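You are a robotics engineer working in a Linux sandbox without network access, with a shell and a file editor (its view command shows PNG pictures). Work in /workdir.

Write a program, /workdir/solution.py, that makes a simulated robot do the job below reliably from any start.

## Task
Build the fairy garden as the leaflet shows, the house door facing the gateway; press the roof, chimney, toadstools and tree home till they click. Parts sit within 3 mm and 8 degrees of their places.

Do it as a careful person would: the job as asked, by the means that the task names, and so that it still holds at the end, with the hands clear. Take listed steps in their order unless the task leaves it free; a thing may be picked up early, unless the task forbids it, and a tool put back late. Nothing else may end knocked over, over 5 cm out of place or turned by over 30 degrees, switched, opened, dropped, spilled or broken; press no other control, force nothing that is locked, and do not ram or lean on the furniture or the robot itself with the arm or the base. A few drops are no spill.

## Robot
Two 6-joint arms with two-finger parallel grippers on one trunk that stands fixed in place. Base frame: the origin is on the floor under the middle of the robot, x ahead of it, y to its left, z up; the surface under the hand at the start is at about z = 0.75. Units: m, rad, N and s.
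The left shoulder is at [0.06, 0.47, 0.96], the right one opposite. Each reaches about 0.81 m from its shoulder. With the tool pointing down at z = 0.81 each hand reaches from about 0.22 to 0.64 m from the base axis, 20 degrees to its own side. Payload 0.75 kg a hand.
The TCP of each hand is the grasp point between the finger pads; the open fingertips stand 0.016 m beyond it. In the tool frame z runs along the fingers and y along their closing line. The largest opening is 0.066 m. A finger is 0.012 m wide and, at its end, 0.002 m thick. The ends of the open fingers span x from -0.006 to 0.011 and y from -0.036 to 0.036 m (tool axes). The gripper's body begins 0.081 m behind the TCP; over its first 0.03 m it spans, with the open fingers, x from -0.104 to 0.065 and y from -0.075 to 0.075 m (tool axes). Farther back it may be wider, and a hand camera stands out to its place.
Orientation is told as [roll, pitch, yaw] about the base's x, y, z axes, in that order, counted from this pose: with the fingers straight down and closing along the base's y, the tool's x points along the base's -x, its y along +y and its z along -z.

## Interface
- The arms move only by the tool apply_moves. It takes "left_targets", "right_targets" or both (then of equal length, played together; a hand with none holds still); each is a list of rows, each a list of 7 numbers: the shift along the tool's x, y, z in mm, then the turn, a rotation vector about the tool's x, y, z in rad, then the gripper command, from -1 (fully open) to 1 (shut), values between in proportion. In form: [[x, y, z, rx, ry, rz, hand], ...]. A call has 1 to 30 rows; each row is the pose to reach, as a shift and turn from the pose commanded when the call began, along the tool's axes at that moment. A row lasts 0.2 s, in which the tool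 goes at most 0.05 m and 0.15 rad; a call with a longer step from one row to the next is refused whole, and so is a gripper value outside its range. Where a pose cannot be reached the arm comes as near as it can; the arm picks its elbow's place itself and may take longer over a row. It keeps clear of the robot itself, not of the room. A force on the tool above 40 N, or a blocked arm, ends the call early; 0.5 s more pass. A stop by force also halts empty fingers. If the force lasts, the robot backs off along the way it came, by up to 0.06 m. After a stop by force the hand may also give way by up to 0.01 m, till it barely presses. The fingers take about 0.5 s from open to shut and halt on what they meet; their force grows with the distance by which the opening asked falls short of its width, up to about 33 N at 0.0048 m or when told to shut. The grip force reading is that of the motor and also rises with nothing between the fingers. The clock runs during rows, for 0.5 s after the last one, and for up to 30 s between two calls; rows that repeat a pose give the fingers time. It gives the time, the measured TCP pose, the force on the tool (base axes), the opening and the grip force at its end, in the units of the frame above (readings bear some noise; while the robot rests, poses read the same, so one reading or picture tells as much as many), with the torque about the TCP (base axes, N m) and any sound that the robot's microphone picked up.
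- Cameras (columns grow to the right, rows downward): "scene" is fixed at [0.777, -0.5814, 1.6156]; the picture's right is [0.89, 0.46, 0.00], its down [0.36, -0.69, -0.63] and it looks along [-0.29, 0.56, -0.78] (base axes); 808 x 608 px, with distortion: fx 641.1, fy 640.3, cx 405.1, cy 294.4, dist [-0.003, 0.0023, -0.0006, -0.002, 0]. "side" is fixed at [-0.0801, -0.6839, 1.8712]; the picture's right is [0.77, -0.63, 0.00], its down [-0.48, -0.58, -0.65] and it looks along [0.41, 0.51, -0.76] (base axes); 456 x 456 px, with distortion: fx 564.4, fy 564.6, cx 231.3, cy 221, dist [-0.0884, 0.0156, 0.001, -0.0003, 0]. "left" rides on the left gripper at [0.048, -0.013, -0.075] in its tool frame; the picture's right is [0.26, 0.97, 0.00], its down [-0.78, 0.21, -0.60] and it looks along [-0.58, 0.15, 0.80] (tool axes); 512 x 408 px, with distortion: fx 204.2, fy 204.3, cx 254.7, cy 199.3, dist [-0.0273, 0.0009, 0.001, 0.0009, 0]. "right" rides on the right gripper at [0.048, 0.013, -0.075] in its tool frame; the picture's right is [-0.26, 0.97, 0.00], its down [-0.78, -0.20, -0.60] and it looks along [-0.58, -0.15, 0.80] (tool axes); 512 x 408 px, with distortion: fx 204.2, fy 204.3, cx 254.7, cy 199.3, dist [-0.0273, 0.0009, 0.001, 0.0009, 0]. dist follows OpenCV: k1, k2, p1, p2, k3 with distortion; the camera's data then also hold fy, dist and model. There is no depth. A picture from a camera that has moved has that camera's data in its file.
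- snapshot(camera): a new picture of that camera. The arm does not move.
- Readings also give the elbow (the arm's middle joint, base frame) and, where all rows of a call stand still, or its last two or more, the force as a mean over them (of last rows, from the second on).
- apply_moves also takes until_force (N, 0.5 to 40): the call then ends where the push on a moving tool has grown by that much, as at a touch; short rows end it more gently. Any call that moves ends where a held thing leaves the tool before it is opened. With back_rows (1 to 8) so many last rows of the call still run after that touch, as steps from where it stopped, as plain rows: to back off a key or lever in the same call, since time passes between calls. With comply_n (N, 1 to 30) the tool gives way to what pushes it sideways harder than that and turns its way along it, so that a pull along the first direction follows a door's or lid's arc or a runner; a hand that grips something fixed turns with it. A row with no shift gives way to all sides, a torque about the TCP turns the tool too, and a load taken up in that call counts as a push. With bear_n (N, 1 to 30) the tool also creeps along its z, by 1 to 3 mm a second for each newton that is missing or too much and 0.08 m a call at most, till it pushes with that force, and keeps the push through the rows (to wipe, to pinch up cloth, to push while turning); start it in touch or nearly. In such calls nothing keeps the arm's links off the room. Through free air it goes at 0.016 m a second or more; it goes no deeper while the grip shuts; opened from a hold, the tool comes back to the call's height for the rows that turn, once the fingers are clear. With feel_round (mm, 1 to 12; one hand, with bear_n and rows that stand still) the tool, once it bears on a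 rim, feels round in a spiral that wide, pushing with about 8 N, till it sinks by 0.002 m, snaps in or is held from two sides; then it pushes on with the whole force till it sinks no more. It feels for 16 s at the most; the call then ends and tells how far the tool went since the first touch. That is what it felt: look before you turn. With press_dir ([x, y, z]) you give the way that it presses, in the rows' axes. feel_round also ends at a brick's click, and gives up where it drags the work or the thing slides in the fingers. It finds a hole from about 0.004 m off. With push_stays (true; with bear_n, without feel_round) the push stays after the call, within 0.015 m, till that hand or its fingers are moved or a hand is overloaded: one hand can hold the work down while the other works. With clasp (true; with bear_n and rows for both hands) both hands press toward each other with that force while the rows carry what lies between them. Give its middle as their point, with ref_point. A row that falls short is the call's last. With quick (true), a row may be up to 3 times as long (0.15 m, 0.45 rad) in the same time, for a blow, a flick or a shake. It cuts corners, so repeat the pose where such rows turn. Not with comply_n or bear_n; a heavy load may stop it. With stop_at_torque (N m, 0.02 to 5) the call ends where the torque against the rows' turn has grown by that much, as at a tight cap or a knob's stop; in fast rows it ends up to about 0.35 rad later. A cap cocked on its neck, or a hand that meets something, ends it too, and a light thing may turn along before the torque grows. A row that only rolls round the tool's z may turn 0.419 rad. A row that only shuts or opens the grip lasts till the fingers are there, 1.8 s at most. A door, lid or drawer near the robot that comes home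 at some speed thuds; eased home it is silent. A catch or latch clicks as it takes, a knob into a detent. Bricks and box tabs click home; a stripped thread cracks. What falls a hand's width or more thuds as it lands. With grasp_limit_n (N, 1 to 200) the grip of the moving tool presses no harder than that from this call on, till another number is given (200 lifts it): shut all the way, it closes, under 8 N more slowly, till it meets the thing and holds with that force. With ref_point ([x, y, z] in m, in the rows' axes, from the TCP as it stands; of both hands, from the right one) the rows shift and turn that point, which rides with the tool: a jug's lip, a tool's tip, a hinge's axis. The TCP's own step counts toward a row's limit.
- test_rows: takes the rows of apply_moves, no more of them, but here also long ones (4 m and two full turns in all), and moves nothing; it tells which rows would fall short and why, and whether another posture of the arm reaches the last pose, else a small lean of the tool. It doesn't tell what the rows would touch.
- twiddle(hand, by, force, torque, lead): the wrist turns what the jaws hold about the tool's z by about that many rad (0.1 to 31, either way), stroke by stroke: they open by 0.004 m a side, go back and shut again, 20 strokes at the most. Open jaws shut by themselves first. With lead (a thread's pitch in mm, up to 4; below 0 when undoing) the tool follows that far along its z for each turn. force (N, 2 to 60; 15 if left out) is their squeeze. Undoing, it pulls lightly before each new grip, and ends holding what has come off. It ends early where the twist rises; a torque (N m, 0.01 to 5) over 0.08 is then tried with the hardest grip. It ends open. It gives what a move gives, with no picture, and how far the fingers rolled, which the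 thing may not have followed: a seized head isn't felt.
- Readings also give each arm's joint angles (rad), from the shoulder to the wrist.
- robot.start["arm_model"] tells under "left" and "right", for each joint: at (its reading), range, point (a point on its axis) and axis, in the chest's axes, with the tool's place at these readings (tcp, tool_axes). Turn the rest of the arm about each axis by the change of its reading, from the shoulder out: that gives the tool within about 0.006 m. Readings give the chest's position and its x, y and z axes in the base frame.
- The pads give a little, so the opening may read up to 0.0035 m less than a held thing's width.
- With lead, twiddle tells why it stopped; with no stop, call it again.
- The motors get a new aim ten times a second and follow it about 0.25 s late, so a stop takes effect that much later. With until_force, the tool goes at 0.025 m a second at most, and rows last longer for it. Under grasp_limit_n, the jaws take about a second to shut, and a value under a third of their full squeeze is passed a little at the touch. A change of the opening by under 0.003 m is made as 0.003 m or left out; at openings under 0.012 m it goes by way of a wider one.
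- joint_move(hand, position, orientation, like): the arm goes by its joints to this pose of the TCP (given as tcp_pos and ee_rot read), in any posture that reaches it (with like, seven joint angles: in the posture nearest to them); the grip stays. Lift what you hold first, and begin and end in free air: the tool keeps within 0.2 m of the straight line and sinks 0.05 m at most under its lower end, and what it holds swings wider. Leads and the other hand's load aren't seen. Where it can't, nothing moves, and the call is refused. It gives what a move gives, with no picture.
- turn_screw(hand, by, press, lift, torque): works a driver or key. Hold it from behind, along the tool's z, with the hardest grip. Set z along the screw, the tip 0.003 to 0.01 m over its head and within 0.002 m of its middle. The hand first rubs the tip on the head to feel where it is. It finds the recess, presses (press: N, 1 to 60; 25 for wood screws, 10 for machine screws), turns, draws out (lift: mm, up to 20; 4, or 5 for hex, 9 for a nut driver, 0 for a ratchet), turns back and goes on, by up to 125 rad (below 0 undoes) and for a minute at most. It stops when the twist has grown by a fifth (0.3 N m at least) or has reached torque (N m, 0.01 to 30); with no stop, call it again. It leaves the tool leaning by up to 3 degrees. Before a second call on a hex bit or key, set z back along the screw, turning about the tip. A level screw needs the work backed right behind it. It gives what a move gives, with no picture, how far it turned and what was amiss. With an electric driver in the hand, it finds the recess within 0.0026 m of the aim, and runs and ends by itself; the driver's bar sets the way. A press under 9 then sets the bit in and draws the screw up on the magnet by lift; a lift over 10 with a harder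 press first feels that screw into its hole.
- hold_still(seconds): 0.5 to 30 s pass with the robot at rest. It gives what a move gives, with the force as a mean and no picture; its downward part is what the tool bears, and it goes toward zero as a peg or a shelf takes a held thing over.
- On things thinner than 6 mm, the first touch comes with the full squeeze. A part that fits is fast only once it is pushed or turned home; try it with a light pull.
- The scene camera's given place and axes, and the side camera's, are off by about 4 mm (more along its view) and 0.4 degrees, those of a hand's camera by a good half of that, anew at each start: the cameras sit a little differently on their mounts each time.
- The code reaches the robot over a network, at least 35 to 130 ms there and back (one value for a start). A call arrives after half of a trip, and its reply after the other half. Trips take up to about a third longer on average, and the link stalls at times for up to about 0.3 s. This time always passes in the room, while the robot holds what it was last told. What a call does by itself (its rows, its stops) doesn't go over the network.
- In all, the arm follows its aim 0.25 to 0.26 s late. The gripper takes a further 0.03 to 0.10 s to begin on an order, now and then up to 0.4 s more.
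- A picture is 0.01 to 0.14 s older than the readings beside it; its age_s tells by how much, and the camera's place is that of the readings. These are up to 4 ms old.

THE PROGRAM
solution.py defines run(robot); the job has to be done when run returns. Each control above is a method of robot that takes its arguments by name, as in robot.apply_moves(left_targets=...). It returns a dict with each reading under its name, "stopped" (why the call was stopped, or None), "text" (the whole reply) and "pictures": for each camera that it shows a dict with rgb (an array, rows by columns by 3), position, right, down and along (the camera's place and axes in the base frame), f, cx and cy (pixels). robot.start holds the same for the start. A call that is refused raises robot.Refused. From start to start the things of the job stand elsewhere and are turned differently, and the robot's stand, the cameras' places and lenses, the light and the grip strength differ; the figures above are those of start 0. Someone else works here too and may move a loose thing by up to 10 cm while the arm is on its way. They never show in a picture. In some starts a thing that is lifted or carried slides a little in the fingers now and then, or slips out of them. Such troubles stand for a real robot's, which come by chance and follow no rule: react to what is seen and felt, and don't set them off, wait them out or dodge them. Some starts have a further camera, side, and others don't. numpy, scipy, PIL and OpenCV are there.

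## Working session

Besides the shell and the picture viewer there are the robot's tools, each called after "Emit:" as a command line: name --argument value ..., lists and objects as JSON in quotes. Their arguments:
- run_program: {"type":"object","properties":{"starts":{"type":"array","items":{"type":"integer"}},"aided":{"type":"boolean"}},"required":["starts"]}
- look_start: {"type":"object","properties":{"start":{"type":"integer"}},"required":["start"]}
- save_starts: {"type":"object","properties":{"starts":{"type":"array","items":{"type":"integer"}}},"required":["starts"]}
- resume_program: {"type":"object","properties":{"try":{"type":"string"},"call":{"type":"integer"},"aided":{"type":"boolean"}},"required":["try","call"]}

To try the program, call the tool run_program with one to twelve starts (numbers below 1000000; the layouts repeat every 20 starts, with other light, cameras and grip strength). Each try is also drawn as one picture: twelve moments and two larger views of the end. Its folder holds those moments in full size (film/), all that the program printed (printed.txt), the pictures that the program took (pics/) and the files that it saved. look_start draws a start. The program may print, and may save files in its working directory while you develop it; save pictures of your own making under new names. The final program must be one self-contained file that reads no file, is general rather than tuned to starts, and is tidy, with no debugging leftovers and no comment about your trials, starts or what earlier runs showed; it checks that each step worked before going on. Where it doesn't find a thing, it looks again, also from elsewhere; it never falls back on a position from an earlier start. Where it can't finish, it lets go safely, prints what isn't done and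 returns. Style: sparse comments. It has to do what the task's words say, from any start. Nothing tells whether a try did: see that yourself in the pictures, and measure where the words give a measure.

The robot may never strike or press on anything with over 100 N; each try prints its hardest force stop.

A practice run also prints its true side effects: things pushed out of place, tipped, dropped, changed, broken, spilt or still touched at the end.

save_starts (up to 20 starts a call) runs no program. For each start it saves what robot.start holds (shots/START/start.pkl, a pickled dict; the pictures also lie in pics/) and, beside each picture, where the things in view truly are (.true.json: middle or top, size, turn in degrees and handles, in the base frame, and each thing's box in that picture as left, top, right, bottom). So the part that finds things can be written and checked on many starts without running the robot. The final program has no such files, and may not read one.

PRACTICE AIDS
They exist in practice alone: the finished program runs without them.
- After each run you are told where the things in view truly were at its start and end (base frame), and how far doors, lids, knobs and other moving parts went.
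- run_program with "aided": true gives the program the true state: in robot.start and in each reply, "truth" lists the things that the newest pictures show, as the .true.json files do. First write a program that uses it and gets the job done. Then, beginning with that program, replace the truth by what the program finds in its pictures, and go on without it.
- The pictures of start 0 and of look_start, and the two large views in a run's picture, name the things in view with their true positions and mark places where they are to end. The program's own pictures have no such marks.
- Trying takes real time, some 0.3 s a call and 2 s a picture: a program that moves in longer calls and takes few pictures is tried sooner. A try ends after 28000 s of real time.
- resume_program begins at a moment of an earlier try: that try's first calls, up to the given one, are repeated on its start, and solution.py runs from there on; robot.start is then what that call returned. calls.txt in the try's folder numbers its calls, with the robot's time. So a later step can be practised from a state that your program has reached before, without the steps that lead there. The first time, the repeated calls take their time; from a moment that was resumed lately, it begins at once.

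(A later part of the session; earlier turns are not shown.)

```bash
cd /workdir; cat src/c_view.py src/d_kit.py
```

```text
# ---------------------------------------------------------------- pictures

def camera_pose(picture):
    left, _, right = np.linalg.svd(np.column_stack([picture["right"], picture["down"], picture["along"]]))
    return frame(left @ right, picture["position"])


def screened(eye, points, screens):
    """Which points one of the placed shapes hides from the eye."""
    hidden, sight = np.zeros(len(points), bool), unit(points - eye)
    for shape, pose in screens:
        near = norm(np.cross(place(pose, shape.middle)[0] - eye, sight)) < shape.radius + 0.002
        if near.any():
            local = place(inverse(pose), np.vstack([points[near], eye]))
            hidden[near] |= shape.crossed(local[:-1], local[-1] - local[:-1], near=0.02, far=0.9, margin=0.0008)
    return hidden


class View:
    """A picture, the pose of its camera and the things that may hide others in it."""

    def __init__(self, picture, pose, screens=()):
        self.image = picture["rgb"].astype(np.float32)
        self.focal = np.array([picture["f"], picture.get("fy", picture["f"])])
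        self.centre = np.array([picture["cx"], picture["cy"]])
        self.dist = np.array(picture.get("dist", np.zeros(5)), float)
        self.pose, self.screens = pose, list(screens)

    @property
    def eye(self):
        return self.pose[:3, 3]

    def move(self, pose, riding=0):
        """Sets the camera's pose; so many of the screens ride with it."""
        self.screens[:riding] = [(shape, pose @ inverse(self.pose) @ spot) for shape, spot in self.screens[:riding]]
        self.pose = pose

    def project(self, points):
        local = (points - self.eye) @ self.pose[:3, :3]
        depth = np.maximum(local[..., 2], 1e-4)
        x, y = np.clip(local[..., 0] / depth, -2, 2), np.clip(local[..., 1] / depth, -2, 2)
        k1, k2, p1, p2, k3 = self.dist
        r = np.minimum(x * x + y * y, 3)
        gain = 1 + r * (k1 + r * (k2 + r * k3))
        return self.centre + self.focal * np.stack([x * gain + 2 * p1 * x * y + p2 * (r + 2 * x * x),
                                                    y * gain + 2 * p2 * x * y + p1 * (r + 2 * y * y)], -1)

    def inside(self, pixels, border=3):
        return np.all((pixels > border) & (pixels < np.array(self.image.shape[1::-1]) - 1 - border), -1)

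    def outline(self, shape, pose, others=(), most=260):
        """Pixels on the shape's visible edges, their normals, their motion under a twist, kinds and silhouette flags."""
        points, along, out, kind, outer = shape.outline(place(inverse(pose), self.eye)[0], 2 / self.focal[0], most)
        points = place(pose, points)
        pixels = self.project(points)
        slopes = (self.project(points[:, None] + np.eye(3) * 1e-5) - pixels[:, None]) / 1e-5
        normals = unit(np.einsum("ni,nij->nj", along @ pose[:3, :3].T, slopes))[:, ::-1] * (1, -1)
        normals *= np.where(np.einsum("ni,nij,nj->n", out @ pose[:3, :3].T, slopes, normals) < 0, -1, 1)[:, None]
        slopes = slopes.transpose(0, 2, 1)
        flow = np.concatenate([slopes, np.cross((points - pose[:3, 3])[:, None], slopes)], 2)
        keep = self.inside(pixels)
        keep[keep] = ~screened(self.eye, points[keep], [*self.screens, *others])
        return [a[keep] for a in (pixels, normals, flow, kind, outer)]

    def sample(self, pixels, image=None):
        pixels = pixels.astype(np.float32)
        return cv2.remap(self.image if image is None else image, pixels[..., 0], pixels[..., 1], cv2.INTER_CUBIC,
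                         borderMode=cv2.BORDER_REPLICATE)

    @cached_property
    def ridges(self):
        """Edge strength times the cosine and sine of twice the edge's direction, blurred a little."""
        smooth = cv2.GaussianBlur(self.image, (0, 0), 0.8)
        light = cv2.blur(smooth, (5, 5)).mean(2) + 12
        gx, gy = (cv2.Sobel(smooth, -1, *order, scale=0.25) for order in ((1, 0), (0, 1)))
        pair = np.dstack([(gx * gx - gy * gy).sum(2), 2 * (gx * gy).sum(2)])
        return cv2.GaussianBlur(pair / (norm(pair) + (0.2 * light) ** 2)[..., None], (0, 0), 1.0)

    def read(self, image, pixels):
        column, row = (np.clip(pixels[..., k] + 0.5, 0, image.shape[1 - k] - 1).astype(int) for k in range(2))
        return image[row, column]

    def match(self, pixels, normals):
        """How well edges with these normals show at the pixels."""
        double = np.c_[normals[:, 0] ** 2 - normals[:, 1] ** 2, 2 * normals[:, 0] * normals[:, 1]]
        return np.sum(self.read(self.ridges, pixels) * double, (-1, -2)) / max(len(normals), 20)

    def ground(self, pixels, z):
        """The points at this height that the pixels show."""
        matrix = np.array([[self.focal[0], 0, self.centre[0]], [0, self.focal[1], self.centre[1]], [0, 0, 1]])
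        flat = cv2.undistortPoints(np.reshape(pixels, (-1, 1, 2)).astype(float), matrix, self.dist)[:, 0]
        rays = np.c_[flat, np.ones(len(flat))] @ self.pose[:3, :3].T
        return self.eye + rays * (z - self.pose[2, 3]) / np.minimum(rays[:, 2:], -1e-3)

    def edges(self, pixels, normals, kind, reach):
        """Offsets and strengths of the edges that each normal crosses."""
        steps = np.arange(-reach - 1.5, reach + 1.6, 0.5)
        lines = pixels[:, None] + normals[:, None] * steps[:, None]
        side = normals[:, None, ::-1] * (1, -1)
        colour = sum(self.sample(lines + side * k) for k in (-0.8, 0, 0.8)) / 3
        change = colour[:, 4:] + colour[:, 3:-1] - colour[:, 1:-3] - colour[:, :-4]
        wide = cv2.blur(colour, (9, 1))[:, 2:-2] + 12
        size = np.where((kind == DARK)[:, None], change.mean(2),
                        np.where((kind == GREEN)[:, None], change[..., 0] - change[..., 1],
                                 norm(change - 0.5 * wide * (change.sum(2) / wide.sum(2))[..., None])))
        before, middle, after = size[:, :-2], size[:, 1:-1], size[:, 2:]
        peak = (middle > before) & (middle >= after) & (middle > 0)
        offsets = steps[3:-3] + peak * 0.25 * (after - before) / np.maximum(2 * middle - before - after, 1e-6)
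        return offsets, peak * middle / wide.mean(2)[:, 1:-1]


class Fit:
    def __init__(self, pose, score, count, info, surprise):
        self.pose, self.score, self.count, self.info, self.surprise = pose, score, count, info, surprise


def track(shape, start, basis, views, others=(), reach=3.0, guess=None):
    """Fits the shape's edges to the views; the pose stays start + basis @ x, with a unit normal prior on x.

    Blur swells or shrinks a silhouette, so each view adds one such unknown to x."""
    x = np.r_[np.zeros(basis.shape[1]) if guess is None else guess, np.zeros(len(views))]
    basis = np.c_[basis, np.zeros((6, len(views)))]
    for widths in ((reach, reach * 0.7, reach * 0.5), (1.3, 1.0, 0.8), (0.7, 0.7)):
        pose, found = twisted(start, basis @ x), []
        for view, own in zip(views, np.eye(len(x))[-len(views):]):
            pixels, normals, flow, kind, outer = view.outline(shape, pose, others)
            if len(pixels) > 3:
                weight, swell = np.where(outer | (kind != ANY), 1, 0.6), np.outer(0.3 * outer, own)
                found.append([np.einsum("nj,njk->nk", normals, flow), swell, weight, weight * min(1, 5 / len(pixels) ** 0.6),
                              *view.edges(pixels + normals * (swell @ x)[:, None], normals, kind, np.ceil(2 * widths[0]))])
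        if not found:
            return Fit(start, 0.0, 0, np.zeros((6, 6)), 0.0)
        motion, swell, worth, weight, offsets, strength = map(np.concatenate, zip(*found))
        slope, base, rows = motion @ basis + swell, x.copy(), np.arange(len(motion))
        for width in widths:
            miss = offsets - (slope @ (x - base))[:, None]
            pull = strength ** 2 / (strength + 0.1) * np.exp(-0.5 * (miss / width) ** 2)
            best = pull.argmax(1)
            belief = pull[rows, best] / (pull[rows, best] + 0.08)
            trust = weight * belief / max(0.25, 0.25 * width ** 2)
            x += np.linalg.solve(slope.T * trust @ slope + np.eye(len(x)), slope.T @ (trust * miss[rows, best]) - x)
    return Fit(twisted(start, basis @ x), belief @ worth / worth.sum(), len(rows), motion.T * trust @ motion, norm(x))


def seek(shape, start, basis, views, others=(), tries=700):
    """Tracks from a start that may be far off, after a random search that narrows down on the best matches."""
    random = np.random.default_rng(0)
    size = basis.shape[1]
    centre, leaders = np.zeros(size), np.zeros((1, size))
    for width in (1.2, 0.4, 0.15, 0.06):
        trials = leaders[random.integers(len(leaders), size=tries)] + width * random.normal(size=(tries, size))
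        score = -0.004 * np.sum(trials ** 2, 1)
        for view in views:
            pixels, normals, flow, _, _ = view.outline(shape, twisted(start, basis @ centre), others, 110)
            score += view.match(pixels + np.moveaxis(flow @ basis @ (trials - centre).T, 2, 0), normals) / len(views)
        leaders = trials[np.argsort(-score)[:12]]
        centre = leaders[0]
    return track(shape, start, basis, views, others, guess=centre)


# ---------------------------------------------------------------- the gripper (mm, tool axes)

TIP, PAD, OPEN = 15 * MM, 2.5 * MM, 66 * MM
# sections of a finger, with y counted from its pad
FINGER_CUTS = [((-3, 8.5), (0.3, 2), 15), ((-9.5, 13), (1.8, 14.5), -10), ((-21, 26), (3.6, 26), -48), ((-22, 26), (4, 29), -72)]
BODY_BOXES = [((-30, 28), (-75, 75), (-102, -72)), ((28, 63), (-24, 24), (-100, -72)), ((-116, -60), (-25, 25), (-137, -93)),
              ((-60, -30), (-20, 20), (-135, -108)), ((-32, 32), (-32, 32), (-215, -100))]
FINGER = Shape([np.vstack([box(xs, ys, [z]) for xs, ys, z in FINGER_CUTS])], plain=False, extra=[np.zeros((0, 17))])
BODY = Shape([box(*sides) for sides in BODY_BOXES])


def gripper_points():
    """Points over the gripper, the body's with some slack, and which way each moves as the fingers open."""
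    finger = np.vstack([slab(*FINGER_CUTS[k:k + 2], step) for k, step in enumerate((7, 14, 22))])
    roomy = [np.add(sides, (-3, 3)) for sides in BODY_BOXES]
    body = np.vstack([slab((xs, ys, zs[0]), (xs, ys, zs[1]), 22) for xs, ys, zs in roomy])
    sides = np.repeat([0.5, -0.5, 0], [len(finger), len(finger), len(body)])
    return np.vstack([finger, finger * (1, -1, 1), body]) * MM, np.outer(sides, Y)


SKIN, SKIN_SIDE = gripper_points()


def skin(opening):
    return SKIN + SKIN_SIDE * np.asarray(opening)[..., None, None]


# ---------------------------------------------------------------- the kit (mm; the saucer's frame is on the table)

LAWN, CHAMFER = 30, 1.5
PEG_HOLES = {"tall stalk": (42, 70), "short stalk": (82, 32), "tree": (-86, 12)}
SOCKETS = {"house": polygon(32.6, 32, (-25, 58)), "round stone": polygon(12.6, 20, (-25, 2)),
           "square stone": polygon(16.45, 4, (-22, -34), np.pi / 4), "flower pot": polygon(11.75, 20, (45, -27)),
           "three-sided stone": polygon(17.7, 3, (0, -66), np.pi / 2)}
FENCE_PLACES = [frame(about(Z, a + np.pi / 2), about(Z, a) @ X * 101 * MM) for a in np.radians([-48, -13, -138])]
GATE_PLACE = frame(pos=(2 * MM, -97 * MM, 0))


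def hole_marks(centre, radius, top):
    return np.vstack([marks(polygon(radius, 12, centre), top - CHAMFER, DARK, -1, 1),
                      marks(polygon(radius + CHAMFER, 12, centre), top, DARK, 1, -1)])


def saucer_shape():
    posts = [place(pose, np.outer((-half, half), X * MM))[:, :2] / MM
             for pose, half in [*product(FENCE_PLACES, [18]), (GATE_PLACE, 25)]]
    rim = [box((120, 126), (-17, 17), [35]) @ rot for rot in about(Z, np.arange(24) * np.pi / 12)]
    return Shape([lathe((104, 0), (126, 24), (126, LAWN - 2))], plain=False, solids=[lathe((125, LAWN)), *rim], extra=[
        *(hole_marks(centre, 3.8, LAWN) for centre in PEG_HOLES.values()),
        *(hole_marks(centre, 2.85, LAWN) for centre in np.vstack(posts)),
        *(marks(outline, LAWN - CHAMFER, DARK, -1, -0.3) for outline in SOCKETS.values()),
        marks(polygon(120, 96), LAWN, GREEN, -1, 0), marks(polygon(119.6, 96), 34.4, GREEN, 1, 0)])


def house_wall(degrees, z):
    """Points on the house's wall, counted round from the door, and the wall's normals."""
    out = about(Z, np.radians(degrees)) @ -Y
    return out * np.interp(z, (14.7, 52), (27.8, 19.8))[:, None] + np.outer(z, Z), out + 0.2 * Z


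def house_shape():
    door = np.array([(-19, 15), (19, 15), (19, 37), (16, 40), (8, 41), (-8, 41), (-16, 40), (-19, 37)])
    windows = [polygon(1, 10) * (13.5, 5.5) + (side * 62.5, 34) for side in (-1, 1)]
    return Shape([lathe((32, 0), (32, 11.5), (31, 14.6), sides=32), lathe((27.8, 14.6), (19.8, 52), (18.8, 54), sides=32)],
                 [marks(polygon(3.55, 14), 54, DARK), painted(*house_wall(*door.T))[1:],
                  *(painted(*house_wall(*window.T)) for window in windows)])


def peg(radius, length, centre=(0, 0)):
    return lathe((radius - 0.9, 0), (radius, 1.3), (radius, length), sides=12, centre=centre)


def stalk_shape(top):
    return Shape([peg(3.4, 8.5), lathe((7.4, 8.5), (7.4, top)), lathe((2.4, top), (2.4, top + 4.5), (1.6, top + 5.7), sides=12)])


def fence_shape():
    pickets = [np.vstack([box((x - 3.9, x + 3.9), (-2.25, 2.25), (7.5, 32.5)), box([x], (-2.25, 2.25), [36.3])])
               for x in (-20.4, -6.8, 6.8, 20.4)]
    return Shape([*pickets, *(box((-24.8, 24.8), (-2.9, 2.9), zs) for zs in ((7.5, 12), (25.5, 27.5))),
                  peg(2.4, 7.5, (-18, 0)), peg(2.4, 7.5, (18, 0))])


def gateway_shape():
    return Shape([box((-33.7, 33.7), (-3.9, 3.9), (58.8, 72)), peg(2.4, 8.3, (-25, 0)), peg(2.4, 8.3, (25, 0)),
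                  *(box((x - 3.9, x + 3.9), (-3.5, 3.5), (8.3, 58.8)) for x in (-25, 25))])


def pinch(height, width, bites, yaw=0.0, side=0.0, tilts=range(-125, 126, 5)):
    """Grasps that close level across an upright part: tool pose, width, bite."""
    centre = frame(about(Z, np.radians(yaw)), np.array([0, side, height]) * MM)
    return [(centre @ pointing(np.zeros(3), 0, np.radians(tilt)) @ frame(pos=(-PAD, 0, bite * MM - TIP)), width * MM, bite)
            for tilt, bite in product(tilts, bites)]


def lengthwise(length, bite):
    return [(frame(about(X, side * np.pi / 2), Z * length * MM / 2) @ tool, width, bite - 20)
            for side in (-1, 1) for tool, width, _ in pinch(0, length, [bite], tilts=[0])]


def resting(shape, tilt, spin=0):
    rot = about(X, np.radians(tilt)) @ about(Z, np.radians(spin))
    corners = shape.corners @ rot.T
    return frame(rot, -np.r_[(rot @ shape.middle)[:2], corners[:, 2].min()])


# colours as seen beside the table: log brightness, log red to green, log blue to green
GREY, BLUE, ROSE, CREAM, WHITE = (0.01, -0.1, 0.18), (-0.01, -0.3, 0.36), (0.1, 0.14, 0.21), (0.2, -0.06, 0.06), (0.03, -0.14, 0.24)
RED, ORANGE, BRICK, BROWN, WOOD = (-0.5, 0.73, 0.08), (-0.15, 0.2, -0.33), (-0.35, 0.39, -0.42), (-0.7, 0.25, -0.15), (-0.15, 0.17, -0.3)
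GLOSSY_WOOD, BEIGE, GRASS = (0, 0.11, -0.16), (-0.2, 0.02, -0.18), (-0.4, -0.4, -0.39)
PINK, TEAL, YELLOW, LEAF = (-0.3, 0.4, 0.5), (-0.9, -0.6, 0.3), (-0.3, 0.1, -0.8), (-0.9, -0.25, -0.3)


class Kind:
    """A sort of part. Its grasps repeat turns times round its axis; if even, those turns leave it the same."""

    def __init__(self, shape, colours, rests, grasps=(), turns=24, even=True):
        self.shape, self.colours, self.even = shape, np.array(colours), even
        self.rests = [resting(shape, *np.atleast_1d(rest)) for rest in rests]
        self.turns = frame(about(Z, np.arange(turns) * 2 * np.pi / turns))
        self.round, self.offered = even and turns > 4, grasps
        self.steady = rests[0] == 0 and np.ptp(shape.corners[shape.corners[:, 2] == 0, 0]) > 0.015

    def period(self, pose):
        """The turn about the vertical after which the part looks the same; 0 if it always does."""
        if abs(pose[2, 2]) < 0.99 or not self.even:
            return 2 * np.pi
        return 0 if self.round else 2 * np.pi / len(self.turns)

    @cached_property
    def grasps(self):
        """Tool poses (turn, variant), widths, and costs; none that would press another spot of the part."""
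        def fits(tool, width, _):
            points = place(tool, skin(width + 4 * MM))
            return np.all(self.shape.depth(points[norm(points - self.shape.middle) < self.shape.radius]) < 0)

        tools, widths, bites = map(np.array, zip(*(grasp for grasp in self.offered if fits(*grasp))))
        return self.turns[:, None] @ tools, widths, 0.08 * (bites.max() - bites)


def stone(outline, colour, spin, grasps, turns):
    shape = Shape([np.vstack([level(outline, 0), level(outline, 16), level(outline * 0.92, 17)])])
    return Kind(shape, [colour], [0, (90, spin)], grasps, turns)


def rack_shape(*standing):
    holes = [marks(polygon(radius, 12, (x, -45)), 20, DARK) for x, radius in ((-95, 2.9), (-45, 3.8), (5, 3.8), (75, 3.8))]
    return Shape([box((-115, 115), (-85, 85), (0, 20)), *standing], holes)


SAUCER = saucer_shape()
ROUND_STONE = stone(polygon(12, 24), GREY, 0, pinch(13, 24, (2, 4)), 24)
SQUARE_STONE = stone(polygon(15.5, 4, phase=np.pi / 4), BLUE, 0, pinch(13, 22, (2, 4)), 4)
THREE_STONE = stone(polygon(16.4, 3, phase=np.pi / 2), ROSE, 0,
                    pinch(13, 24.6, (2, 4), 0, 4.1) + pinch(13, 24.6, (2, 4), 180, 4.1), 3)
HOUSE = Kind(house_shape(), [CREAM, WHITE, TEAL, BEIGE], [0], pinch(40, 46, (6,)), 36, even=False)
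ROOF = Kind(Shape([peg(3.4, 7), lathe((28.7, 7), (29, 15.6), (8, 36.7), sides=28)], [marks(polygon(3, 12), 36.7, DARK)]),
            [RED], [0, 15], pinch(11.5, 58, (4, 6)))
CHIMNEY = Kind(Shape([peg(2.4, 7.8), lathe((5.9, 7.8), (5.9, 21.7)), lathe((7.4, 21.7), (7.4, 26.7))]),
               [BRICK], [84, 180], pinch(24, 14.8, (3, 5)) + lengthwise(26.7, 4))
TALL_STALK, SHORT_STALK = (
    Kind(stalk_shape(top), [CREAM], [90], pinch(top - 8, 14.8, (3, 5)) + pinch(top * 0.6, 14.8, (3, 5)) + lengthwise(top + 5.7, 4.5))
    for top in (48.8, 30.8))
RED_CAP = Kind(Shape([lathe((19.8, 0), (20, 7), (17, 13.2), (10.7, 17.6), (3, 20), sides=24)]),
               [RED], [0, 180], pinch(4, 40, (2, 3)))
ORANGE_CAP = Kind(Shape([lathe((14.8, 0), (14.8, 6.8), (12.3, 11), (8.1, 14.8), (2.3, 16.2))]),
                  [ORANGE], [0, 180], pinch(4, 29.6, (2, 3)))
POT = Kind(Shape([lathe((9.2, 0), (14.5, 20.8)), lathe((16, 20.8), (15.6, 27.2))]),
           [TEAL, YELLOW, LEAF], [0, 72], pinch(24, 32, (5, 8)))
TREE = Kind(Shape([peg(3.4, 8.5), lathe((6.4, 8.5), (5.7, 57)),
                   lathe(*((18.8 * np.sin(a), 73.2 - 18.2 * np.cos(a)) for a in np.linspace(0.3, np.pi - 0.3, 7)), sides=14)]),
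            [PINK, BROWN], [80, 94], [grasp for height in (24, 32, 40) for grasp in pinch(height, 12, (4, 6))])
FENCE = Kind(fence_shape(), [WHITE], [90], pinch(27, 5.6, (5, 8)), 2)
GATEWAY = Kind(gateway_shape(), [BROWN], [90, -90], pinch(65, 7.8, (5, 8)), 2, even=False)
BLOCK = Kind(Shape([box((-20, 20), (-20, 20), (0, 16))], [marks(polygon(3.8, 12), 16, DARK)]), [WOOD], [0], turns=4)
LEAFLET = Shape([np.vstack([box((0, 135), (-210, 210), [0]), box([135], (-210, 210), [265])])],
                solids=[box((x, 200), (-215, 215), [2 * x + 40]) for x in range(-5, 135, 15)])
# where the fences and the gateway stand in the rack
RACKED = {name: frame(about(Z, -np.pi / 2), np.array([x, 40, 12]) * MM)
          for name, x in (("fence 1", -85), ("fence 2", -40), ("fence 3", 5), ("gateway", 50))}
RACK = rack_shape()
FULL_RACK = rack_shape(*(place(spot, piece) / MM for name, spot in RACKED.items()
                         for piece in (GATEWAY if name == "gateway" else FENCE).shape.pieces))


def seat(x, y, z, yaw=0.0):
    return frame(about(Z, yaw), np.array([x, y, z]) * MM)


def socket(name, yaw=0.0):
    return seat(*SOCKETS[name].mean(0), LAWN - 9, yaw)


# the leaflet's steps: name, kind, what it sits on, its place there, how deep it goes in (mm), whether it clicks
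STEPS = [("round stone", ROUND_STONE, "saucer", socket("round stone"), 9, False),
         ("square stone", SQUARE_STONE, "saucer", socket("square stone"), 9, False),
         ("three-sided stone", THREE_STONE, "saucer", socket("three-sided stone"), 9, False),
         ("house", HOUSE, "saucer", socket("house", np.radians(4)), 9, False),
         ("roof", ROOF, "house", seat(0, 0, 47), 7, True),
         ("chimney", CHIMNEY, "roof", seat(0, 0, 29), 7.8, True),
         ("tall stalk", TALL_STALK, "saucer", seat(*PEG_HOLES["tall stalk"], LAWN - 8.5), 8.5, True),
         ("short stalk", SHORT_STALK, "saucer", seat(*PEG_HOLES["short stalk"], LAWN - 8.5), 8.5, True),
         ("red cap", RED_CAP, "tall stalk", seat(0, 0, 48.8), 5.7, True),
         ("orange cap", ORANGE_CAP, "short stalk", seat(0, 0, 30.8), 5.7, True),
         ("flower pot", POT, "saucer", socket("flower pot"), 9, False),
         ("tree", TREE, "saucer", seat(*PEG_HOLES["tree"], LAWN - 8.5), 8.5, True),
         *((f"fence {k + 1}", FENCE, "saucer", spot @ seat(0, 0, LAWN - 7.5), 7.5, False) for k, spot in enumerate(FENCE_PLACES)),
         ("gateway", GATEWAY, "saucer", GATE_PLACE @ seat(0, 0, LAWN - 8.3), 8.3, False)]
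```

```bash
cd /workdir; cat src/e_arm.py src/f_room.py
```

```text
# ---------------------------------------------------------------- arms

SAG = np.array([0, 2.7, 3.3, 12, 3, 0]) / 1000
PLAY = np.array([4.5, 11.5, 8, 3, 3, 3]) / 1000
STIFFNESS = np.array([72, 230, 235, 37, 68, 11])
# one standard deviation of the joints' zero, their give under gravity, and the camera's mounting
FLAWS = np.r_[0.03, 0.01, 0.01, 0.05, 0.03, 0.05, 1e-5, 0.001, 0.001, 0.004, 0.004, 0.003, [0.002] * 3, [0.004] * 3]


class Mishap(Exception):
    """A step didn't go as planned."""


class Arm:
    """One arm: keeps track of the commanded pose, and makes up for the joints' zero, sag and friction."""

    def __init__(self, robot, hand):
        self.robot, self.hand = robot, hand
        self.flaws, self.bias, self.way, self.grip = np.zeros(len(FLAWS)), np.zeros(6), np.zeros(6), -1.0
        self.note(robot.start)
        self.command = forward(hand, self.q)
        self.mount = inverse(self.command) @ camera_pose(robot.start["pictures"][hand])

    def note(self, reply):
        hand, self.reply = self.hand, reply
        q = np.delete(reply[hand + "_joint angles"], 2) * ((-1, 1, 1, -1, 1, -1) if hand == "left" else 1)
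        rot = Rotation.from_euler("xyz", reply[hand + "_ee_rot"]).as_matrix()
        weight = np.array([3.5] * 3 + [0.6] * 3)
        slope = jacobian(hand, q) * weight[:, None]
        off = gap(forward(hand, q), frame(rot @ DOWN, reply[hand + "_tcp_pos"])) * weight
        self.q = q + np.linalg.solve(slope.T @ slope + np.eye(6), slope.T @ off)
        self.width, self.force = reply[hand + "_width"], np.array(reply[hand + "_wrist_force"])

    def error(self, q, flaws=None):
        flaws, bias = (self.flaws, self.bias) if flaws is None else (flaws, 0)
        return bias + flaws[:6] + flaws[6:12] * weight_load(self.hand, q)

    def camera(self, q, flaws=None):
        mount = twisted(self.mount, (self.flaws if flaws is None else flaws)[12:])
        return forward(self.hand, q + self.error(q, flaws)) @ mount

    def correct(self, change):
        """Takes note that, about here, the tool truly is at change @ pose."""
        slope = jacobian(self.hand, self.joints)
        self.bias = self.bias + np.linalg.solve(slope, gap(self.pose, change @ self.pose))

    @property
    def joints(self):
        return self.q + self.error(self.q)

    @property
    def pose(self):
        return forward(self.hand, self.joints)

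    def send(self, poses, **options):
        """Commands these poses, with more rows between those that lie too far apart."""
        if not np.all(np.isfinite(poses)):
            raise Mishap("out of reach")
        rows = []
        for before, pose in zip([self.command, *poses], poses):
            change = gap(before, pose)
            count = int(max(norm(change[:3]) / 0.048, norm(change[3:]) / 0.145)) + 1
            rows += [twisted(before, change * (k + 1) / count) for k in range(count)]
        for batch in (np.array(rows[k:k + 30]) for k in range(0, len(rows), 30)):
            steps = inverse(self.command) @ batch
            targets = np.column_stack([steps[:, :3, 3] / MM, rotvec(steps[:, :3, :3]), np.full(len(steps), self.grip)])
            try:
                reply = self.robot.apply_moves(**{self.hand + "_targets": targets.tolist()}, **options)
            except self.robot.Refused as refusal:
                raise Mishap(str(refusal)) from refusal
            self.note(reply)
            self.command = batch[-1]
            if reply["stopped"] or "out of reach" in reply["text"]:
                self.way = np.zeros(6)
                self.command = self.order(self.q)
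                raise Mishap(reply["stopped"] or "a move fell short")

    def order(self, q):
        return forward(self.hand, q - SAG * weight_load(self.hand, q) + PLAY * self.way)

    def follow(self, path, learn=0.6, ease=(0.5, 0.8, 0.94, 1), forces=np.zeros((1, 3))):
        """Moves through these true joint angles, leaning on with the forces, which are spread over the rows.

        In free air, learn tells how far the result corrects the command."""
        if not np.all(np.isfinite(path)):
            raise Mishap("out of reach")
        goals = np.vstack([self.q, path - self.error(path - self.error(path))])
        goals = np.vstack([goals[:-1], goals[-2] + np.outer(ease, goals[-1] - goals[-2])])
        give, poses = forces @ jacobian(self.hand, self.q)[:3] / STIFFNESS, []
        for k, (before, goal) in enumerate(zip(goals, goals[1:])):
            self.way = np.clip(self.way + (goal - before) / 0.0005, -1, 1)
            poses.append(self.order(goal + give[min(k, len(give) - 1)]))
        self.send(poses)
        self.command = twisted(self.command, learn * gap(self.command, self.order(self.q)))

    def relax(self):
        """Stays put, and no longer leans on anything."""
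        self.way = np.zeros(6)
        self.send([self.order(self.q)])

    def between(self, start, end, speed=1.0):
        """Joint angles at an even pace from start to end."""
        if not np.all(np.isfinite(end)):
            raise Mishap("out of reach")
        ends = forward(self.hand, start + np.linspace(0, 1, 9)[:, None] * (end - start))
        steps = np.array([gap(a, b) for a, b in zip(ends, ends[1:])])
        count = int(8 * max(norm(steps[:, :3]).max() / 0.036, norm(steps[:, 3:]).max() / 0.115) / speed) + 1
        return start + np.arange(1, count + 1)[:, None] / count * (end - start)

    def line(self, start, end, step=0.025):
        change = gap(start, end)
        count = int(max(norm(change[:3]) / step, norm(change[3:]) / 0.1)) + 1
        return solve(self.hand, np.array([twisted(start, change * (k + 1) / count) for k in range(count)]))

    def go(self, pose, step=0.025, **options):
        self.follow(self.line(self.pose, pose, step), **options)

    def swing(self, pose):
        self.follow(self.between(self.joints, solve(self.hand, pose)))

    def nudge(self, held, goal, **options):
        """A short, exact move of a frame that rides with the tool; joints are turned back only where that is needed."""
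        now = self.pose @ held
        slope = jacobian(self.hand, self.joints)
        slope[:3] += np.cross(slope[3:].T, now[:3, 3] - self.pose[:3, 3]).T
        weight = np.array([1, 1, 0.4, 0.03, 0.03, 0.03]) / (0.3 * MM)
        slope, wanted = slope * weight[:, None], gap(now, goal) * weight
        best = (np.inf, None)
        for free in product((0, 1), repeat=6):
            part = slope * free
            change = np.linalg.solve(part.T @ part + np.eye(6) / 0.05 ** 2, part.T @ wanted)
            doubt = 0.2 * PLAY * (change * self.way < 0)
            best = min(best, (norm(part @ change - wanted) ** 2 + np.sum((slope * doubt) ** 2), change), key=lambda b: b[0])
        self.follow(self.joints + best[1][None], **{"ease": (0.6, 0.9, 1), **options})

    def open(self, width):
        """Sets the opening that the next moves carry."""
        self.grip = float(np.clip(1 - 2 * width / OPEN, -1, 1))

    def fingers(self, width):
        self.open(width)
        self.send([self.command])

    def screens(self):
        pose = self.pose
        return [(FINGER, pose @ frame(np.diag([1.0, side, 1]), side * self.width / 2 * Y)) for side in (1, -1)] + [(BODY, pose)]


def camera_spread(view, pose, shift, turning):
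    """A thing's apparent motion when the camera is that far off."""
    return spread(shift, turning, view.pose[:3, 3] - pose[:3, 3])


def calibrate(arms, sightings, marks):
    """Fits both arms' flaws and the landmarks' poses to sightings (hand, readings, landmark, camera in its frame, weight)."""
    count = len(FLAWS)

    def unpack(x):
        moves = x[2 * count:].reshape(-1, 3) * (0.01, 0.01, 0.05)
        return x[:2 * count].reshape(2, count) * FLAWS, np.array(
            [twisted(pose, np.r_[dx, dy, 0, 0, 0, yaw]) for pose, (dx, dy, yaw) in zip(marks, moves)])

    groups = [[np.array(column) for column in zip(*(s[1:] for s in sightings if s[0] == hand))] for hand in HANDS]

    def misfit(x):
        flaws, poses = unpack(x)
        out = [x]
        for hand, flaw, group in zip(HANDS, flaws, groups):
            if group:
                q, mark, seen, weight = group
                off = seen @ inverse(arms[hand].camera(q, flaw)) @ poses[mark]
                out.append(np.einsum("nij,nj->ni", weight, np.c_[off[:, :3, 3], rotvec(off[:, :3, :3])]).ravel())
        return np.concatenate(out)

    start = np.concatenate([arms[hand].flaws / FLAWS for hand in HANDS] + [np.zeros(3 * len(marks))])
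    result = least_squares(misfit, start, loss="soft_l1", f_scale=3, max_nfev=8)
    flaws, poses = unpack(result.x)
    for hand, flaw in zip(HANDS, flaws):
        arms[hand].flaws = flaw
    return list(poses)


def sighting_weight(view, fit):
    """Turns a landmark's misfit, in its own frame, into standard deviations."""
    slack = camera_spread(view, fit.pose, 0.0002, 0.001)
    info = fit.info + np.diag([1e2] * 3 + [1.0] * 3)
    return np.linalg.cholesky(np.linalg.inv(np.linalg.inv(info) + slack @ slack.T)).T @ np.kron(np.eye(2), fit.pose[:3, :3])


# ---------------------------------------------------------------- planning

ORIGIN, CELLS, MARGINS = np.array([0.0, -0.85]), (1000, 1600), np.array([1, 4, 9])
FURNITURE = [box((0, 0.21), (-0.85, 0.75), [TABLE + 0.03]), box((0, 1), (0.6, 0.75), [2]), box((0.88, 1), (-0.85, 0.75), [2])]
# joint, sign, where it begins to be awkward, where it gives out
JOINT_LIMITS = np.array([(1, 1, 1.0, 1.17), (2, -1, -1.0, -0.52), (2, 1, 2.4, 2.75), (3, 1, 1.2, 2.4), (3, -1, 1.2, 2.4),
                         (4, -1, -0.75, -0.3), (4, 1, 1.95, 2.14), (5, 1, 1.7, 2.9), (5, -1, 1.7, 2.9)])
BLOCKED, BACK = 20.0, 0.04
PARKED = {hand: solve(hand, pointing([0.3, side * 0.36, 0.98], -side * 0.4, 0.1)) for hand, side in zip(HANDS, (1, -1))}


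def strain(q):
    """How awkward a posture is; infinite where it can't be had."""
    joint, sign, soft, hard = JOINT_LIMITS.T
    share = np.nan_to_num((q[..., joint.astype(int)] * sign - soft) / (hard - soft), nan=2)
    return np.sum(np.where(share < 1, np.maximum(share, 0) ** 2, np.inf), -1)


def bulk(hand, q, opening, load=np.zeros((0, 3)), every=1):
    """Points over the forearm, the gripper and its load."""
    points, _, tool = links(hand, q)
    spine = points[..., 2:3, :] + np.linspace(0, 1, 8)[:, None] * (points[..., 3:4, :] - points[..., 2:3, :])
    return np.concatenate([place(tool, np.vstack([skin(opening)[::every], load])),
                           *(spine + 0.033 * way for way in (X, -X, Y, -Y, -Z))], -2)


class Room:
    """Height maps in mm of convex solids, widened by each of the margins."""

    def __init__(self, solids):
        maps = [np.zeros(CELLS, np.uint8) for _ in MARGINS]
        for solid in sorted([*solids, *FURNITURE], key=lambda points: points[:, 2].max()):
            hull = cv2.convexHull(np.round((solid[:, :2] - ORIGIN) / MM).astype(np.int32)[:, ::-1].copy())
            top = int(np.clip(round((solid[:, 2].max() - TABLE) / MM), 0, 255))
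            for heights, margin in zip(maps, MARGINS):
                cv2.fillConvexPoly(heights, hull, top)
                cv2.polylines(heights, [hull], True, top, int(2 * margin))
        self.maps = cv2.merge(maps)

    def sunk(self, points):
        """How many mm the points lie under the surface, for each margin."""
        row, column = (np.clip((points[..., k] - ORIGIN[k]) / MM + 0.5, 0, CELLS[k] - 1).astype(int) for k in range(2))
        return self.maps[row, column] - ((points[..., 2:] - TABLE) / MM).astype(np.float32)

    def crowding(self, tools, openings):
        care = np.clip(-SKIN[:, 2:] / 0.04, 0, 1) * MARGINS
        tight, near, far = (self.sunk(place(tools, skin(openings))) + care.astype(np.float32)).max(-2).T
        return np.where(tight > 1, BLOCKED + tight, 0) + np.clip(near / 4, 0, 1) + 0.4 * np.clip(far / 4, 0, 1)


def opening_for(width):
    return np.minimum(width + 13 * MM, OPEN)


def backed(tools, by):
    return tools @ frame(pos=-by * Z)


def grasp_costs(hand, kind, pose, room):
    """For each grasp of a part at this pose, the cost of coming along the fingers and leaving upward, or the reverse."""
    grasps, widths, shallow = kind.grasps
    tools, costs = pose @ grasps, np.full(grasps.shape[:2], np.inf)
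    turns, variants = np.nonzero((np.abs(tools[..., 2, 1]) < 0.3) & (tools[..., 2, 2] < -0.4))
    tools = tools[turns, variants]
    cost = np.max([strain(solve(hand, spot)) for spot in (tools, backed(tools, BACK), shifted(tools, 0.025 * Z))], 0)
    cost += 0.8 * np.arccos(np.clip(-tools[:, 2, 2], -1, 1)) ** 2 + 4 * np.abs(tools[:, 2, 1]) + shallow[variants] / 2
    able = np.flatnonzero(cost < np.inf)
    for chunk in np.array_split(able, len(able) // 200 + 1) if len(able) else ():
        cost[chunk] += room.crowding(tools[chunk], opening_for(widths[variants[chunk]]))
    costs[turns, variants] = cost
    return costs


class Move:
    """The best way for a hand to take a part from one pose to another, given the grasps' costs at both."""

    def __init__(self, hand, kind, taking, leaving, goal):
        turns = np.broadcast_to(leaving.argmin(0) if kind.even else np.arange(len(taking))[:, None], taking.shape)
        total = taking + np.take_along_axis(leaving, turns, 0)
        best = np.unravel_index(total.argmin(), total.shape)
        self.hand, self.cost, self.grasp, self.width = hand, total[best], kind.grasps[0][best], kind.grasps[1][best[1]]
        self.goal = goal @ kind.turns[turns[best] - best[0]]


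def raised(hand, q, by):
    """The tool that much higher, leaning outward as far as the reach demands."""
    _, axes, tool = links(hand, q)
    options = solve(hand, frame(about(axes[1], -np.arange(0, 0.7, 0.07)) @ tool[:3, :3], tool[:3, 3] + by * Z))
    able = options[strain(options) < max(1.5, strain(q) + 0.1)]
    return able[0] if len(able) else q - by / 0.5 * np.eye(6)[1]


def route(arm, goal, room, neighbour, load):
    """Joint angles that lead up, across and down to the goal, as low as keeps clear of the room and the other arm.

    The risk, which comes first, sums by how many mm the margins are infringed along the way."""
    hand, best = arm.hand, (np.inf, None, None)
    ends, outward = np.array([arm.joints, goal]), np.eye(6)[0] * (0.3 if hand == "left" else -0.3)
    lowest = bulk(hand, ends, arm.width, load)[..., 2].min(-1) - TABLE
    for detour, height in product(range(4), (0, 0.05, 0.075, 0.1, 0.13, 0.17, 0.22)):
        up, down = (raised(hand, q, height - low) if height > low + 0.005 else q for q, low in zip(ends, lowest))
        stops = [ends[0], up, *([], [down + outward], [up + outward], [PARKED[hand]])[detour], down, goal]
        legs, risk = [], 0.0
        for k, (start, end) in enumerate(zip(stops, stops[1:])):
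            if norm(end - start) > 1e-6:
                legs.append(arm.between(start, end))
                points = bulk(hand, np.linspace(start, end, 2 * len(legs[-1]) + 1)[1:], arm.width, load, 2)
                sunk = room.sunk(points).max(1)
                risk += np.clip(sunk[:, 2] + 15 if 0 < k < len(stops) - 2 else sunk[:, 0], 0, 20).sum()
                near = np.maximum(0.028 - neighbour.query(points[:, ::3], distance_upper_bound=0.028)[0].min(1), 0)
                risk += np.sum((near / 0.003) ** 2)
        path = np.vstack(legs or [goal])
        best = min(best, (risk + 0.3 * len(path), risk, path), key=lambda option: option[0])
        if risk == 0:
            break
    return best[1:]
```

```bash
cd /workdir; cat src/g_find.py src/h_job.py
```

```text
# ---------------------------------------------------------------- finding things

CELL = 0.0025
FLOOR = box(np.arange(0.2, 0.86, CELL), np.arange(-0.62, 0.6, CELL), [TABLE]).reshape(264, -1, 3)
CHROMA = np.array([[1 / 3, 1 / 3, 1 / 3], [1, -1, 0], [0, -1, 1]], np.float32)


def shifts(reach, step):
    span = np.arange(-reach, reach + step / 2, step)
    return box(span, span, [0])


def yawed(spot, rest, step, full=2 * np.pi):
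    return frame(about(Z, np.arange(0, full - 1e-6, step)), spot) @ rest


def tinted(view, others):
    """Each pixel's colour relative to the bare table round it, and where the table isn't hidden by anything known."""
    logs = np.log(cv2.GaussianBlur(view.image, (0, 0), 0.7) + 6) @ CHROMA.T
    coarse = logs[2::4, 2::4]
    ground = view.ground(np.argwhere(np.ones(coarse.shape[:2]))[:, ::-1] * 4 + 1.5, TABLE)
    hidden = [screened(view.eye, ground, screens).reshape(coarse.shape[:2]) for screens in (view.screens, others)]
    clear = (np.all((ground >= FLOOR[0, 0] - 0.01) & (ground <= FLOOR[-1, -1] + 0.01), 1).reshape(coarse.shape[:2])
             & (cv2.dilate(hidden[0].astype(np.uint8), np.ones((5, 5))) == 0) & ~hidden[1])
    table = np.median(coarse[clear], 0) if clear.any() else coarse.mean((0, 1))
    for sigma in (20, 12, 7):
        weight = (clear * np.exp(-0.5 * norm((coarse - table) / (0.04 * sigma, 0.07, 0.1)) ** 2))[..., None]
        sums = cv2.GaussianBlur(np.dstack([coarse * weight, weight]).astype(np.float32), (0, 0), sigma)
        table = (sums[..., :3] + 0.01 * table) / (sums[..., 3:] + 0.01)
    table, clear = (cv2.resize(a.astype(np.float32), None, fx=4, fy=4) for a in (table, clear))
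    return logs[:len(table), :table.shape[1]] - table[:len(logs), :logs.shape[1]], clear > 0.5


def likeness(tints, colours):
    """How surely each tint is one of the colours, rather than the table in light or shade."""
    def near(colour, scatter):
        return np.exp(-0.5 * np.sum(((tints - np.float32(colour)) / np.float32(scatter)) ** 2, -1))

    own = sum(near(colour, np.array([0.4, 0.07, 0.09]) + 0.2 * norm(np.array(colour[1:]))) for colour in colours)
    return own / (own + 0.15 + 12 * near((0, 0, 0), (0.1, 0.03, 0.04)) + 3 * near((-0.4, 0.03, -0.05), (0.3, 0.05, 0.07)))


def disc(radius):
    kernel = cv2.getStructuringElement(cv2.MORPH_ELLIPSE, (2 * round(radius / CELL) + 1,) * 2)
    return kernel / kernel.sum()


def peaks(score, count, apart):
    score, found = score.copy(), []
    while len(found) < count and score.max() > 0.06:
        found.append(np.unravel_index(score.argmax(), score.shape))
        score[norm(FLOOR - FLOOR[found[-1]]) < apart] = 0
    return found


def sharpness(view, points):
    """About how many pixels a millimetre of the table spans there."""
    sight = view.eye - points
    return sight[..., 2] / norm(sight) ** 2 * view.focal[0] * MM


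def unglared(view, pixels):
    return np.interp(view.read(cv2.blur(view.image[..., 1], (15, 15)), pixels), (225, 252), (1, 0.45))


def scan(shape, poses, views, others, moves, paints=None):
    """Each pose's best shift by the edges, and by the paint that lies inside the outline but not outside; best first."""
    found = []
    for pose in poses:
        score = np.zeros(len(moves))
        for k, view in enumerate(views):
            pixels, normals, flow, _, outer = view.outline(shape, pose, others, 130)
            pixels = pixels + np.moveaxis(flow[..., :3] @ moves.T, 2, 0)
            score += view.match(pixels, normals) / len(views)
            for depth in (-3.5, -1.5, 1.5, 3.5) if paints else ():
                seen = view.read(paints[k], pixels[:, outer] + depth * normals[outer])
                score -= np.sign(depth) * seen.sum(1) / max(outer.sum(), 15) / (4 * len(views))
        found.append((score.max(), shifted(pose, moves[score.argmax()])))
    return sorted(found, key=lambda option: -option[0])


class Survey:
    """Some views, and a chart of the table's colours put together from them."""

    def __init__(self, views, others=(), height=0.01):
        self.views, self.tints, total, weights = views, {}, 0, 1e-4
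        for view in views:
            self.tints[view], clear = tinted(view, others)
            pixels = view.project(FLOOR + height * Z)
            weight = (sharpness(view, FLOOR) * unglared(view, pixels)) ** 4 * view.inside(pixels) * view.read(clear, pixels)
            total, weights = total + view.read(self.tints[view], pixels) * weight[..., None], weights + weight
        self.chart = (total / weights[..., None]).astype(np.float32)

    def best(self, spot, radius, others, count=1):
        """The views that show the spot best."""
        points = spot + lathe((radius, 0.005), (radius / 2, 0.02), sides=8)

        def worth(view):
            pixels = view.project(points)
            shown = (view.inside(pixels) & ~screened(view.eye, points, view.screens)) * (1 - 0.5 * screened(view.eye, points, others))
            return shown.mean() ** 3 * sharpness(view, spot) * unglared(view, pixels).mean()

        return sorted(self.views, key=worth, reverse=True)[:count]

    def evidence(self, colours, others):
        evidence = likeness(self.chart, colours)
        for shape, pose in others:
            hull = cv2.convexHull(np.int32((place(pose, shape.corners) - FLOOR[0, 0])[:, 1::-1] / CELL + 0.5).copy())
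            cv2.fillConvexPoly(evidence, hull, 0)
            cv2.polylines(evidence, [hull], True, 0, 2)
        return evidence

    def rectangles(self, colours, size, others, count, askew=np.pi / 2):
        """Poses of the rectangles of this size that the colours fill best."""
        evidence, yaws, scores = np.minimum(self.evidence(colours, others), 0.3), np.arange(-askew, askew, 0.05), []
        cells = shifts(CELL * 98, CELL).reshape(197, 197, 3)
        for rot in about(Z, yaws):
            beyond = (np.abs(cells @ rot)[..., :2] - np.array(size) / 2).max(-1)
            inner, ring = beyond < 0, np.abs(beyond - 0.022) < 0.01
            scores.append(cv2.filter2D(evidence, -1, inner / inner.sum() - ring / ring.sum()))
        return [frame(about(Z, yaws[np.argmax(scores, 0)[cell]]), FLOOR[cell]) for cell in peaks(np.max(scores, 0), count, 0.05)]

    def clutter(self, others):
        """Boxes round the large things that aren't part of the kit."""
        mask = np.uint8(self.evidence([WOOD, GLOSSY_WOOD, BROWN, GREY, PINK], others) > 0.5)
        for operation, radius in ((cv2.MORPH_CLOSE, 0.012), (cv2.MORPH_OPEN, 0.042), (cv2.MORPH_DILATE, 0.006)):
            mask = cv2.morphologyEx(mask, operation, np.uint8(disc(radius) > 0))
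        outlines = (cv2.boxPoints(cv2.minAreaRect(contour))[:, ::-1] * CELL + FLOOR[0, 0, :2]
                    for contour in cv2.findContours(mask, cv2.RETR_EXTERNAL, cv2.CHAIN_APPROX_NONE)[0])
        return [Shape([np.vstack([level(outline / MM, 0), level(outline / MM, 110)])]) for outline in outlines]

    def rate(self, kind, pose, view, others):
        """The pose fitted to one view, and how well it explains it; what is hidden there counts for little."""
        shape = kind.shape
        basis = spread((0.002, 0.002, 0.001), (0.02, 0.02, 0.1 if kind.period(pose) else 0), shape.middle @ pose[:3, :3].T)
        fit = track(shape, pose, basis, [view], others)
        score = scan(shape, [fit.pose], [view], others, shifts(0.001, 0.001), [likeness(self.tints[view], kind.colours)])[0][0]
        shown = min(1, fit.count / max(1, len(shape.outline(place(inverse(pose), view.eye)[0], 2 / view.focal[0], 260)[0])))
        return fit.pose, shown * (score + fit.score) + (1 - shown) * 0.5

    def find(self, kind, others, count=5):
        """Poses in which a part of this kind may be resting, with a rating of each; best first."""
        shape, found = kind.shape, []
        thick = np.sort(np.ptp(shape.corners, axis=0))[1] / 2
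        evidence = cv2.filter2D(self.evidence(kind.colours, others), -1, disc(thick)) * (FLOOR[..., 1] > -0.52)
        for cell in peaks(evidence, count, max(0.025, 1.2 * thick)):
            views, step = self.best(FLOOR[cell], shape.radius, others, 2), min(0.26, 0.006 / shape.radius)
            paints, moves = [likeness(self.tints[views[0]], kind.colours)], shifts(min(shape.radius * 0.7, 0.03), 0.002)
            scans = [scan(shape, yawed(FLOOR[cell], rest, step, kind.period(rest) or step), views[:1], others, moves, paints)
                     for rest in kind.rests]
            for _, pose in scans[0][:3] + [options[0] for options in scans[1:]]:
                pose, rating = self.rate(kind, pose, views[0], others)
                for view in views[1:]:
                    again = scan(shape, [pose], [view], others, shifts(0.008, 0.002))[0][1]
                    rating = 0.65 * rating + 0.35 * self.rate(kind, again, view, others)[1]
                sunk = max((other.depth(place(inverse(spot) @ pose, shape.corners)).max() for other, spot in others), default=0)
                upset = abs(pose[2, 2] - kind.rests[0][2, 2]) > 0.5
                found.append((rating - np.clip(sunk / MM - 5, 0, 10) / 10 - 0.2 * upset, pose))
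        return sorted(found, key=lambda option: -option[0])


def find_saucer(survey, others=()):
    """Fits the saucer to the round patch of green: the fit, and the view in which it was made."""
    for cell in peaks(cv2.filter2D(likeness(survey.chart, [GRASS]), -1, disc(0.12)) * (FLOOR[..., 0] < 0.72), 1, 0):
        view, = survey.best(FLOOR[cell], 0.1, others)
        found = scan(SAUCER, yawed(FLOOR[cell], np.eye(4), 0.07), [view], others, shifts(0.024, 0.003))
        basis = spread((0.004, 0.004, 0.006), (0.04, 0.04, 0.03), LAWN * MM * Z)
        return max((seek(SAUCER, pose, basis, [view], others) for _, pose in found[:5]), key=lambda fit: fit.score), view
    return None, None


def find_rack(survey, others):
    fits = []
    for pose in survey.rectangles([WOOD, GLOSSY_WOOD, BROWN], (0.23, 0.17), others, 4):
        views = survey.best(pose[:3, 3], 0.1, others, 2)
        poses = pose @ frame(about(Z, np.add.outer((0, np.pi), np.arange(-0.06, 0.07, 0.03)).ravel()))
        pose = scan(FULL_RACK, poses, views, others, shifts(0.014, 0.002))[0][1]
        fits.append(seek(FULL_RACK, pose, spread((0.002, 0.002, 0.001), (0, 0, 0.02)), views, others))
    return max(fits, key=lambda fit: fit.score, default=None)


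def find_leaflet(survey, others):
    """Fits the leaflet to the strip of paper along its foot."""
    fits = []
    for pose in survey.rectangles([GREY, CREAM], (0.02, 0.42), others, 4, 0.6):
        views = survey.best(pose[:3, 3] + 0.1 * (X + Z), 0.12, others, 3)
        poses = pose @ frame(about(Z, np.arange(-0.04, 0.05, 0.02)), -0.015 * X)
        pose = scan(LEAFLET, poses, views, others, shifts(0.03, 0.003) * (0.4, 1, 1))[0][1]
        fits.append(seek(LEAFLET, pose, spread((0.002, 0.003, 0), (0, 0, 0.01)), views, others))
    return max(fits, key=lambda fit: fit.score, default=None)


# ---------------------------------------------------------------- both arms among the things

class Thing:
    """Its seat is its pose on its base: another thing, an arm, or None for the room."""

    def __init__(self, name, shape, kind=None):
        self.name, self.shape, self.kind = name, shape, kind
        self.base = self.seat = None

    @property
    def pose(self):
        return self.base.pose @ self.seat if self.base else self.seat

    def settle(self, pose, base=None):
        self.base, self.seat = base, inverse(base.pose) @ pose if base else pose

    @property
    def middle(self):
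        return place(self.pose, self.shape.middle)[0]

    @property
    def corners(self):
        return place(self.pose, self.shape.corners)


def sloping(elevation, azimuth=None):
    """Rates lines of sight by how far they are from this slope and bearing."""
    def dislike(rays):
        aside = 0 if azimuth is None else wrap(heading(rays) - azimuth)
        return 4 * (np.arcsin(-rays[:, 2]) - elevation) ** 2 + 2 * aside ** 2
    return dislike


def crosswise(bearing):
    """Prefers low lines of sight square to the bearing."""
    return lambda rays: sloping(0.55)(rays) + 4 * np.cos(heading(rays) - bearing) ** 2


class Hands:
    def __init__(self, robot):
        self.robot = robot
        self.arms = {hand: Arm(robot, hand) for hand in HANDS}
        self.things = []

    def other(self, arm):
        return self.arms[HANDS[arm.hand == "left"]]

    def known(self, *without):
        return [thing for thing in self.things if thing.seat is not None and thing not in without]

    def others(self, *without):
        return [(thing.shape, thing.pose) for thing in self.known(*without)]

    def room(self, *without, reserved=()):
        return Room([*reserved, *(place(thing.pose, solid) for thing in self.known(*without)
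                                  if not isinstance(thing.base, Arm) for solid in thing.shape.solids)])

    def load(self, arm):
        return np.vstack([np.zeros((0, 3))] + [place(thing.seat, thing.shape.corners[::2])
                                               for thing in self.things if thing.base is arm])

    def neighbour(self, arm):
        other = self.other(arm)
        return cKDTree(bulk(other.hand, other.joints, other.width, self.load(other)))

    def travel(self, arm, goal, most=np.inf):
        """Goes to these joint angles, unless the way there is riskier than most."""
        if not np.all(np.isfinite(goal)):
            raise Mishap("out of reach")
        if norm(goal - arm.joints) > 0.06:
            risk, path = route(arm, goal, self.room(), self.neighbour(arm), self.load(arm))
            log("  risk", arm.hand, risk, len(path), risk > most) if risk > 1 else None  # dev
            if risk > most:
                return False
            arm.bias = np.zeros(6)
            arm.follow(path)
        return True

    def park(self, arm):
        self.travel(arm, PARKED[arm.hand])

    def look(self, arm):
        picture = self.robot.snapshot(camera=arm.hand)["pictures"][arm.hand]
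        readings = solve(arm.hand, camera_pose(picture) @ inverse(arm.mount))
        view = View(picture, arm.camera(readings), arm.screens()[:2] + self.other(arm).screens())
        view.arm, view.readings = arm, readings
        looked(view)  # dev
        return view

    @staticmethod
    def renew(view):
        """Brings the camera's pose in line with what is now known of its arm."""
        view.move(view.arm.camera(view.readings), riding=2)

    def vantage(self, arm, points, distance, dislike, without=()):
        """Moves the hand's camera to where it sees the points well; dislike rates the lines of sight."""
        azimuth, tilt, lean, away = np.array(list(product(np.arange(24) * np.pi / 12, np.arange(-0.5, 1.1, 0.2),
                                                          (0.15, 0.3, 0.45, 0.7), distance * np.array([1, 1.2, 1.5, 2])))).T
        tools = pointing(np.zeros(3), azimuth, tilt)
        rays = np.einsum("nij,nj->ni", tools[:, :3, :3], np.c_[-np.sin(lean), 0 * lean, np.cos(lean)])
        eyes = points.mean(0) - rays * away[:, None]
        q = solve(arm.hand, shifted(tools, eyes - tools[:, :3, :3] @ arm.mount[:3, 3]))
        cost = (strain(q) + 3 * np.log(away / distance) + dislike(rays) + 2 * np.abs(lean - 0.33)
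                + 0.15 * np.nan_to_num(norm(q - arm.joints)))
        order = np.argsort(cost)[:min(600, np.isfinite(cost).sum())]
        cloud = bulk(arm.hand, q[order], OPEN, every=5)
        clear = ((self.room().sunk(cloud)[..., 2].max(1) < -20)
                 & np.isinf(self.neighbour(arm).query(cloud, distance_upper_bound=0.04)[0].min(1)))
        screens, order = self.others(*without) + self.other(arm).screens(), order[clear][:80]
        cost = cost[order] + [8 * screened(eyes[k], points, screens).mean() for k in order]
        for _ in range(4):
            if np.isfinite(cost).any():
                goal = q[order[cost.argmin()]]
                arm.open(OPEN)
                if self.travel(arm, goal, 30):
                    return True
                cost[norm(q[order] - goal) < 0.6] = np.inf
        return False

    def refit(self, thing, views, shift, turning, axes=np.eye(3), pose=None):
        """Fits a thing that may be so many mm and degrees off."""
        pose = thing.pose if pose is None else pose
        basis = spread(np.multiply(shift, MM), np.radians(turning), pose[:3, :3] @ thing.shape.middle, axes)
        fit = seek(thing.shape, pose, basis, views, self.others(thing))
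        fitted(thing, views, pose, fit)  # dev
        return fit
```

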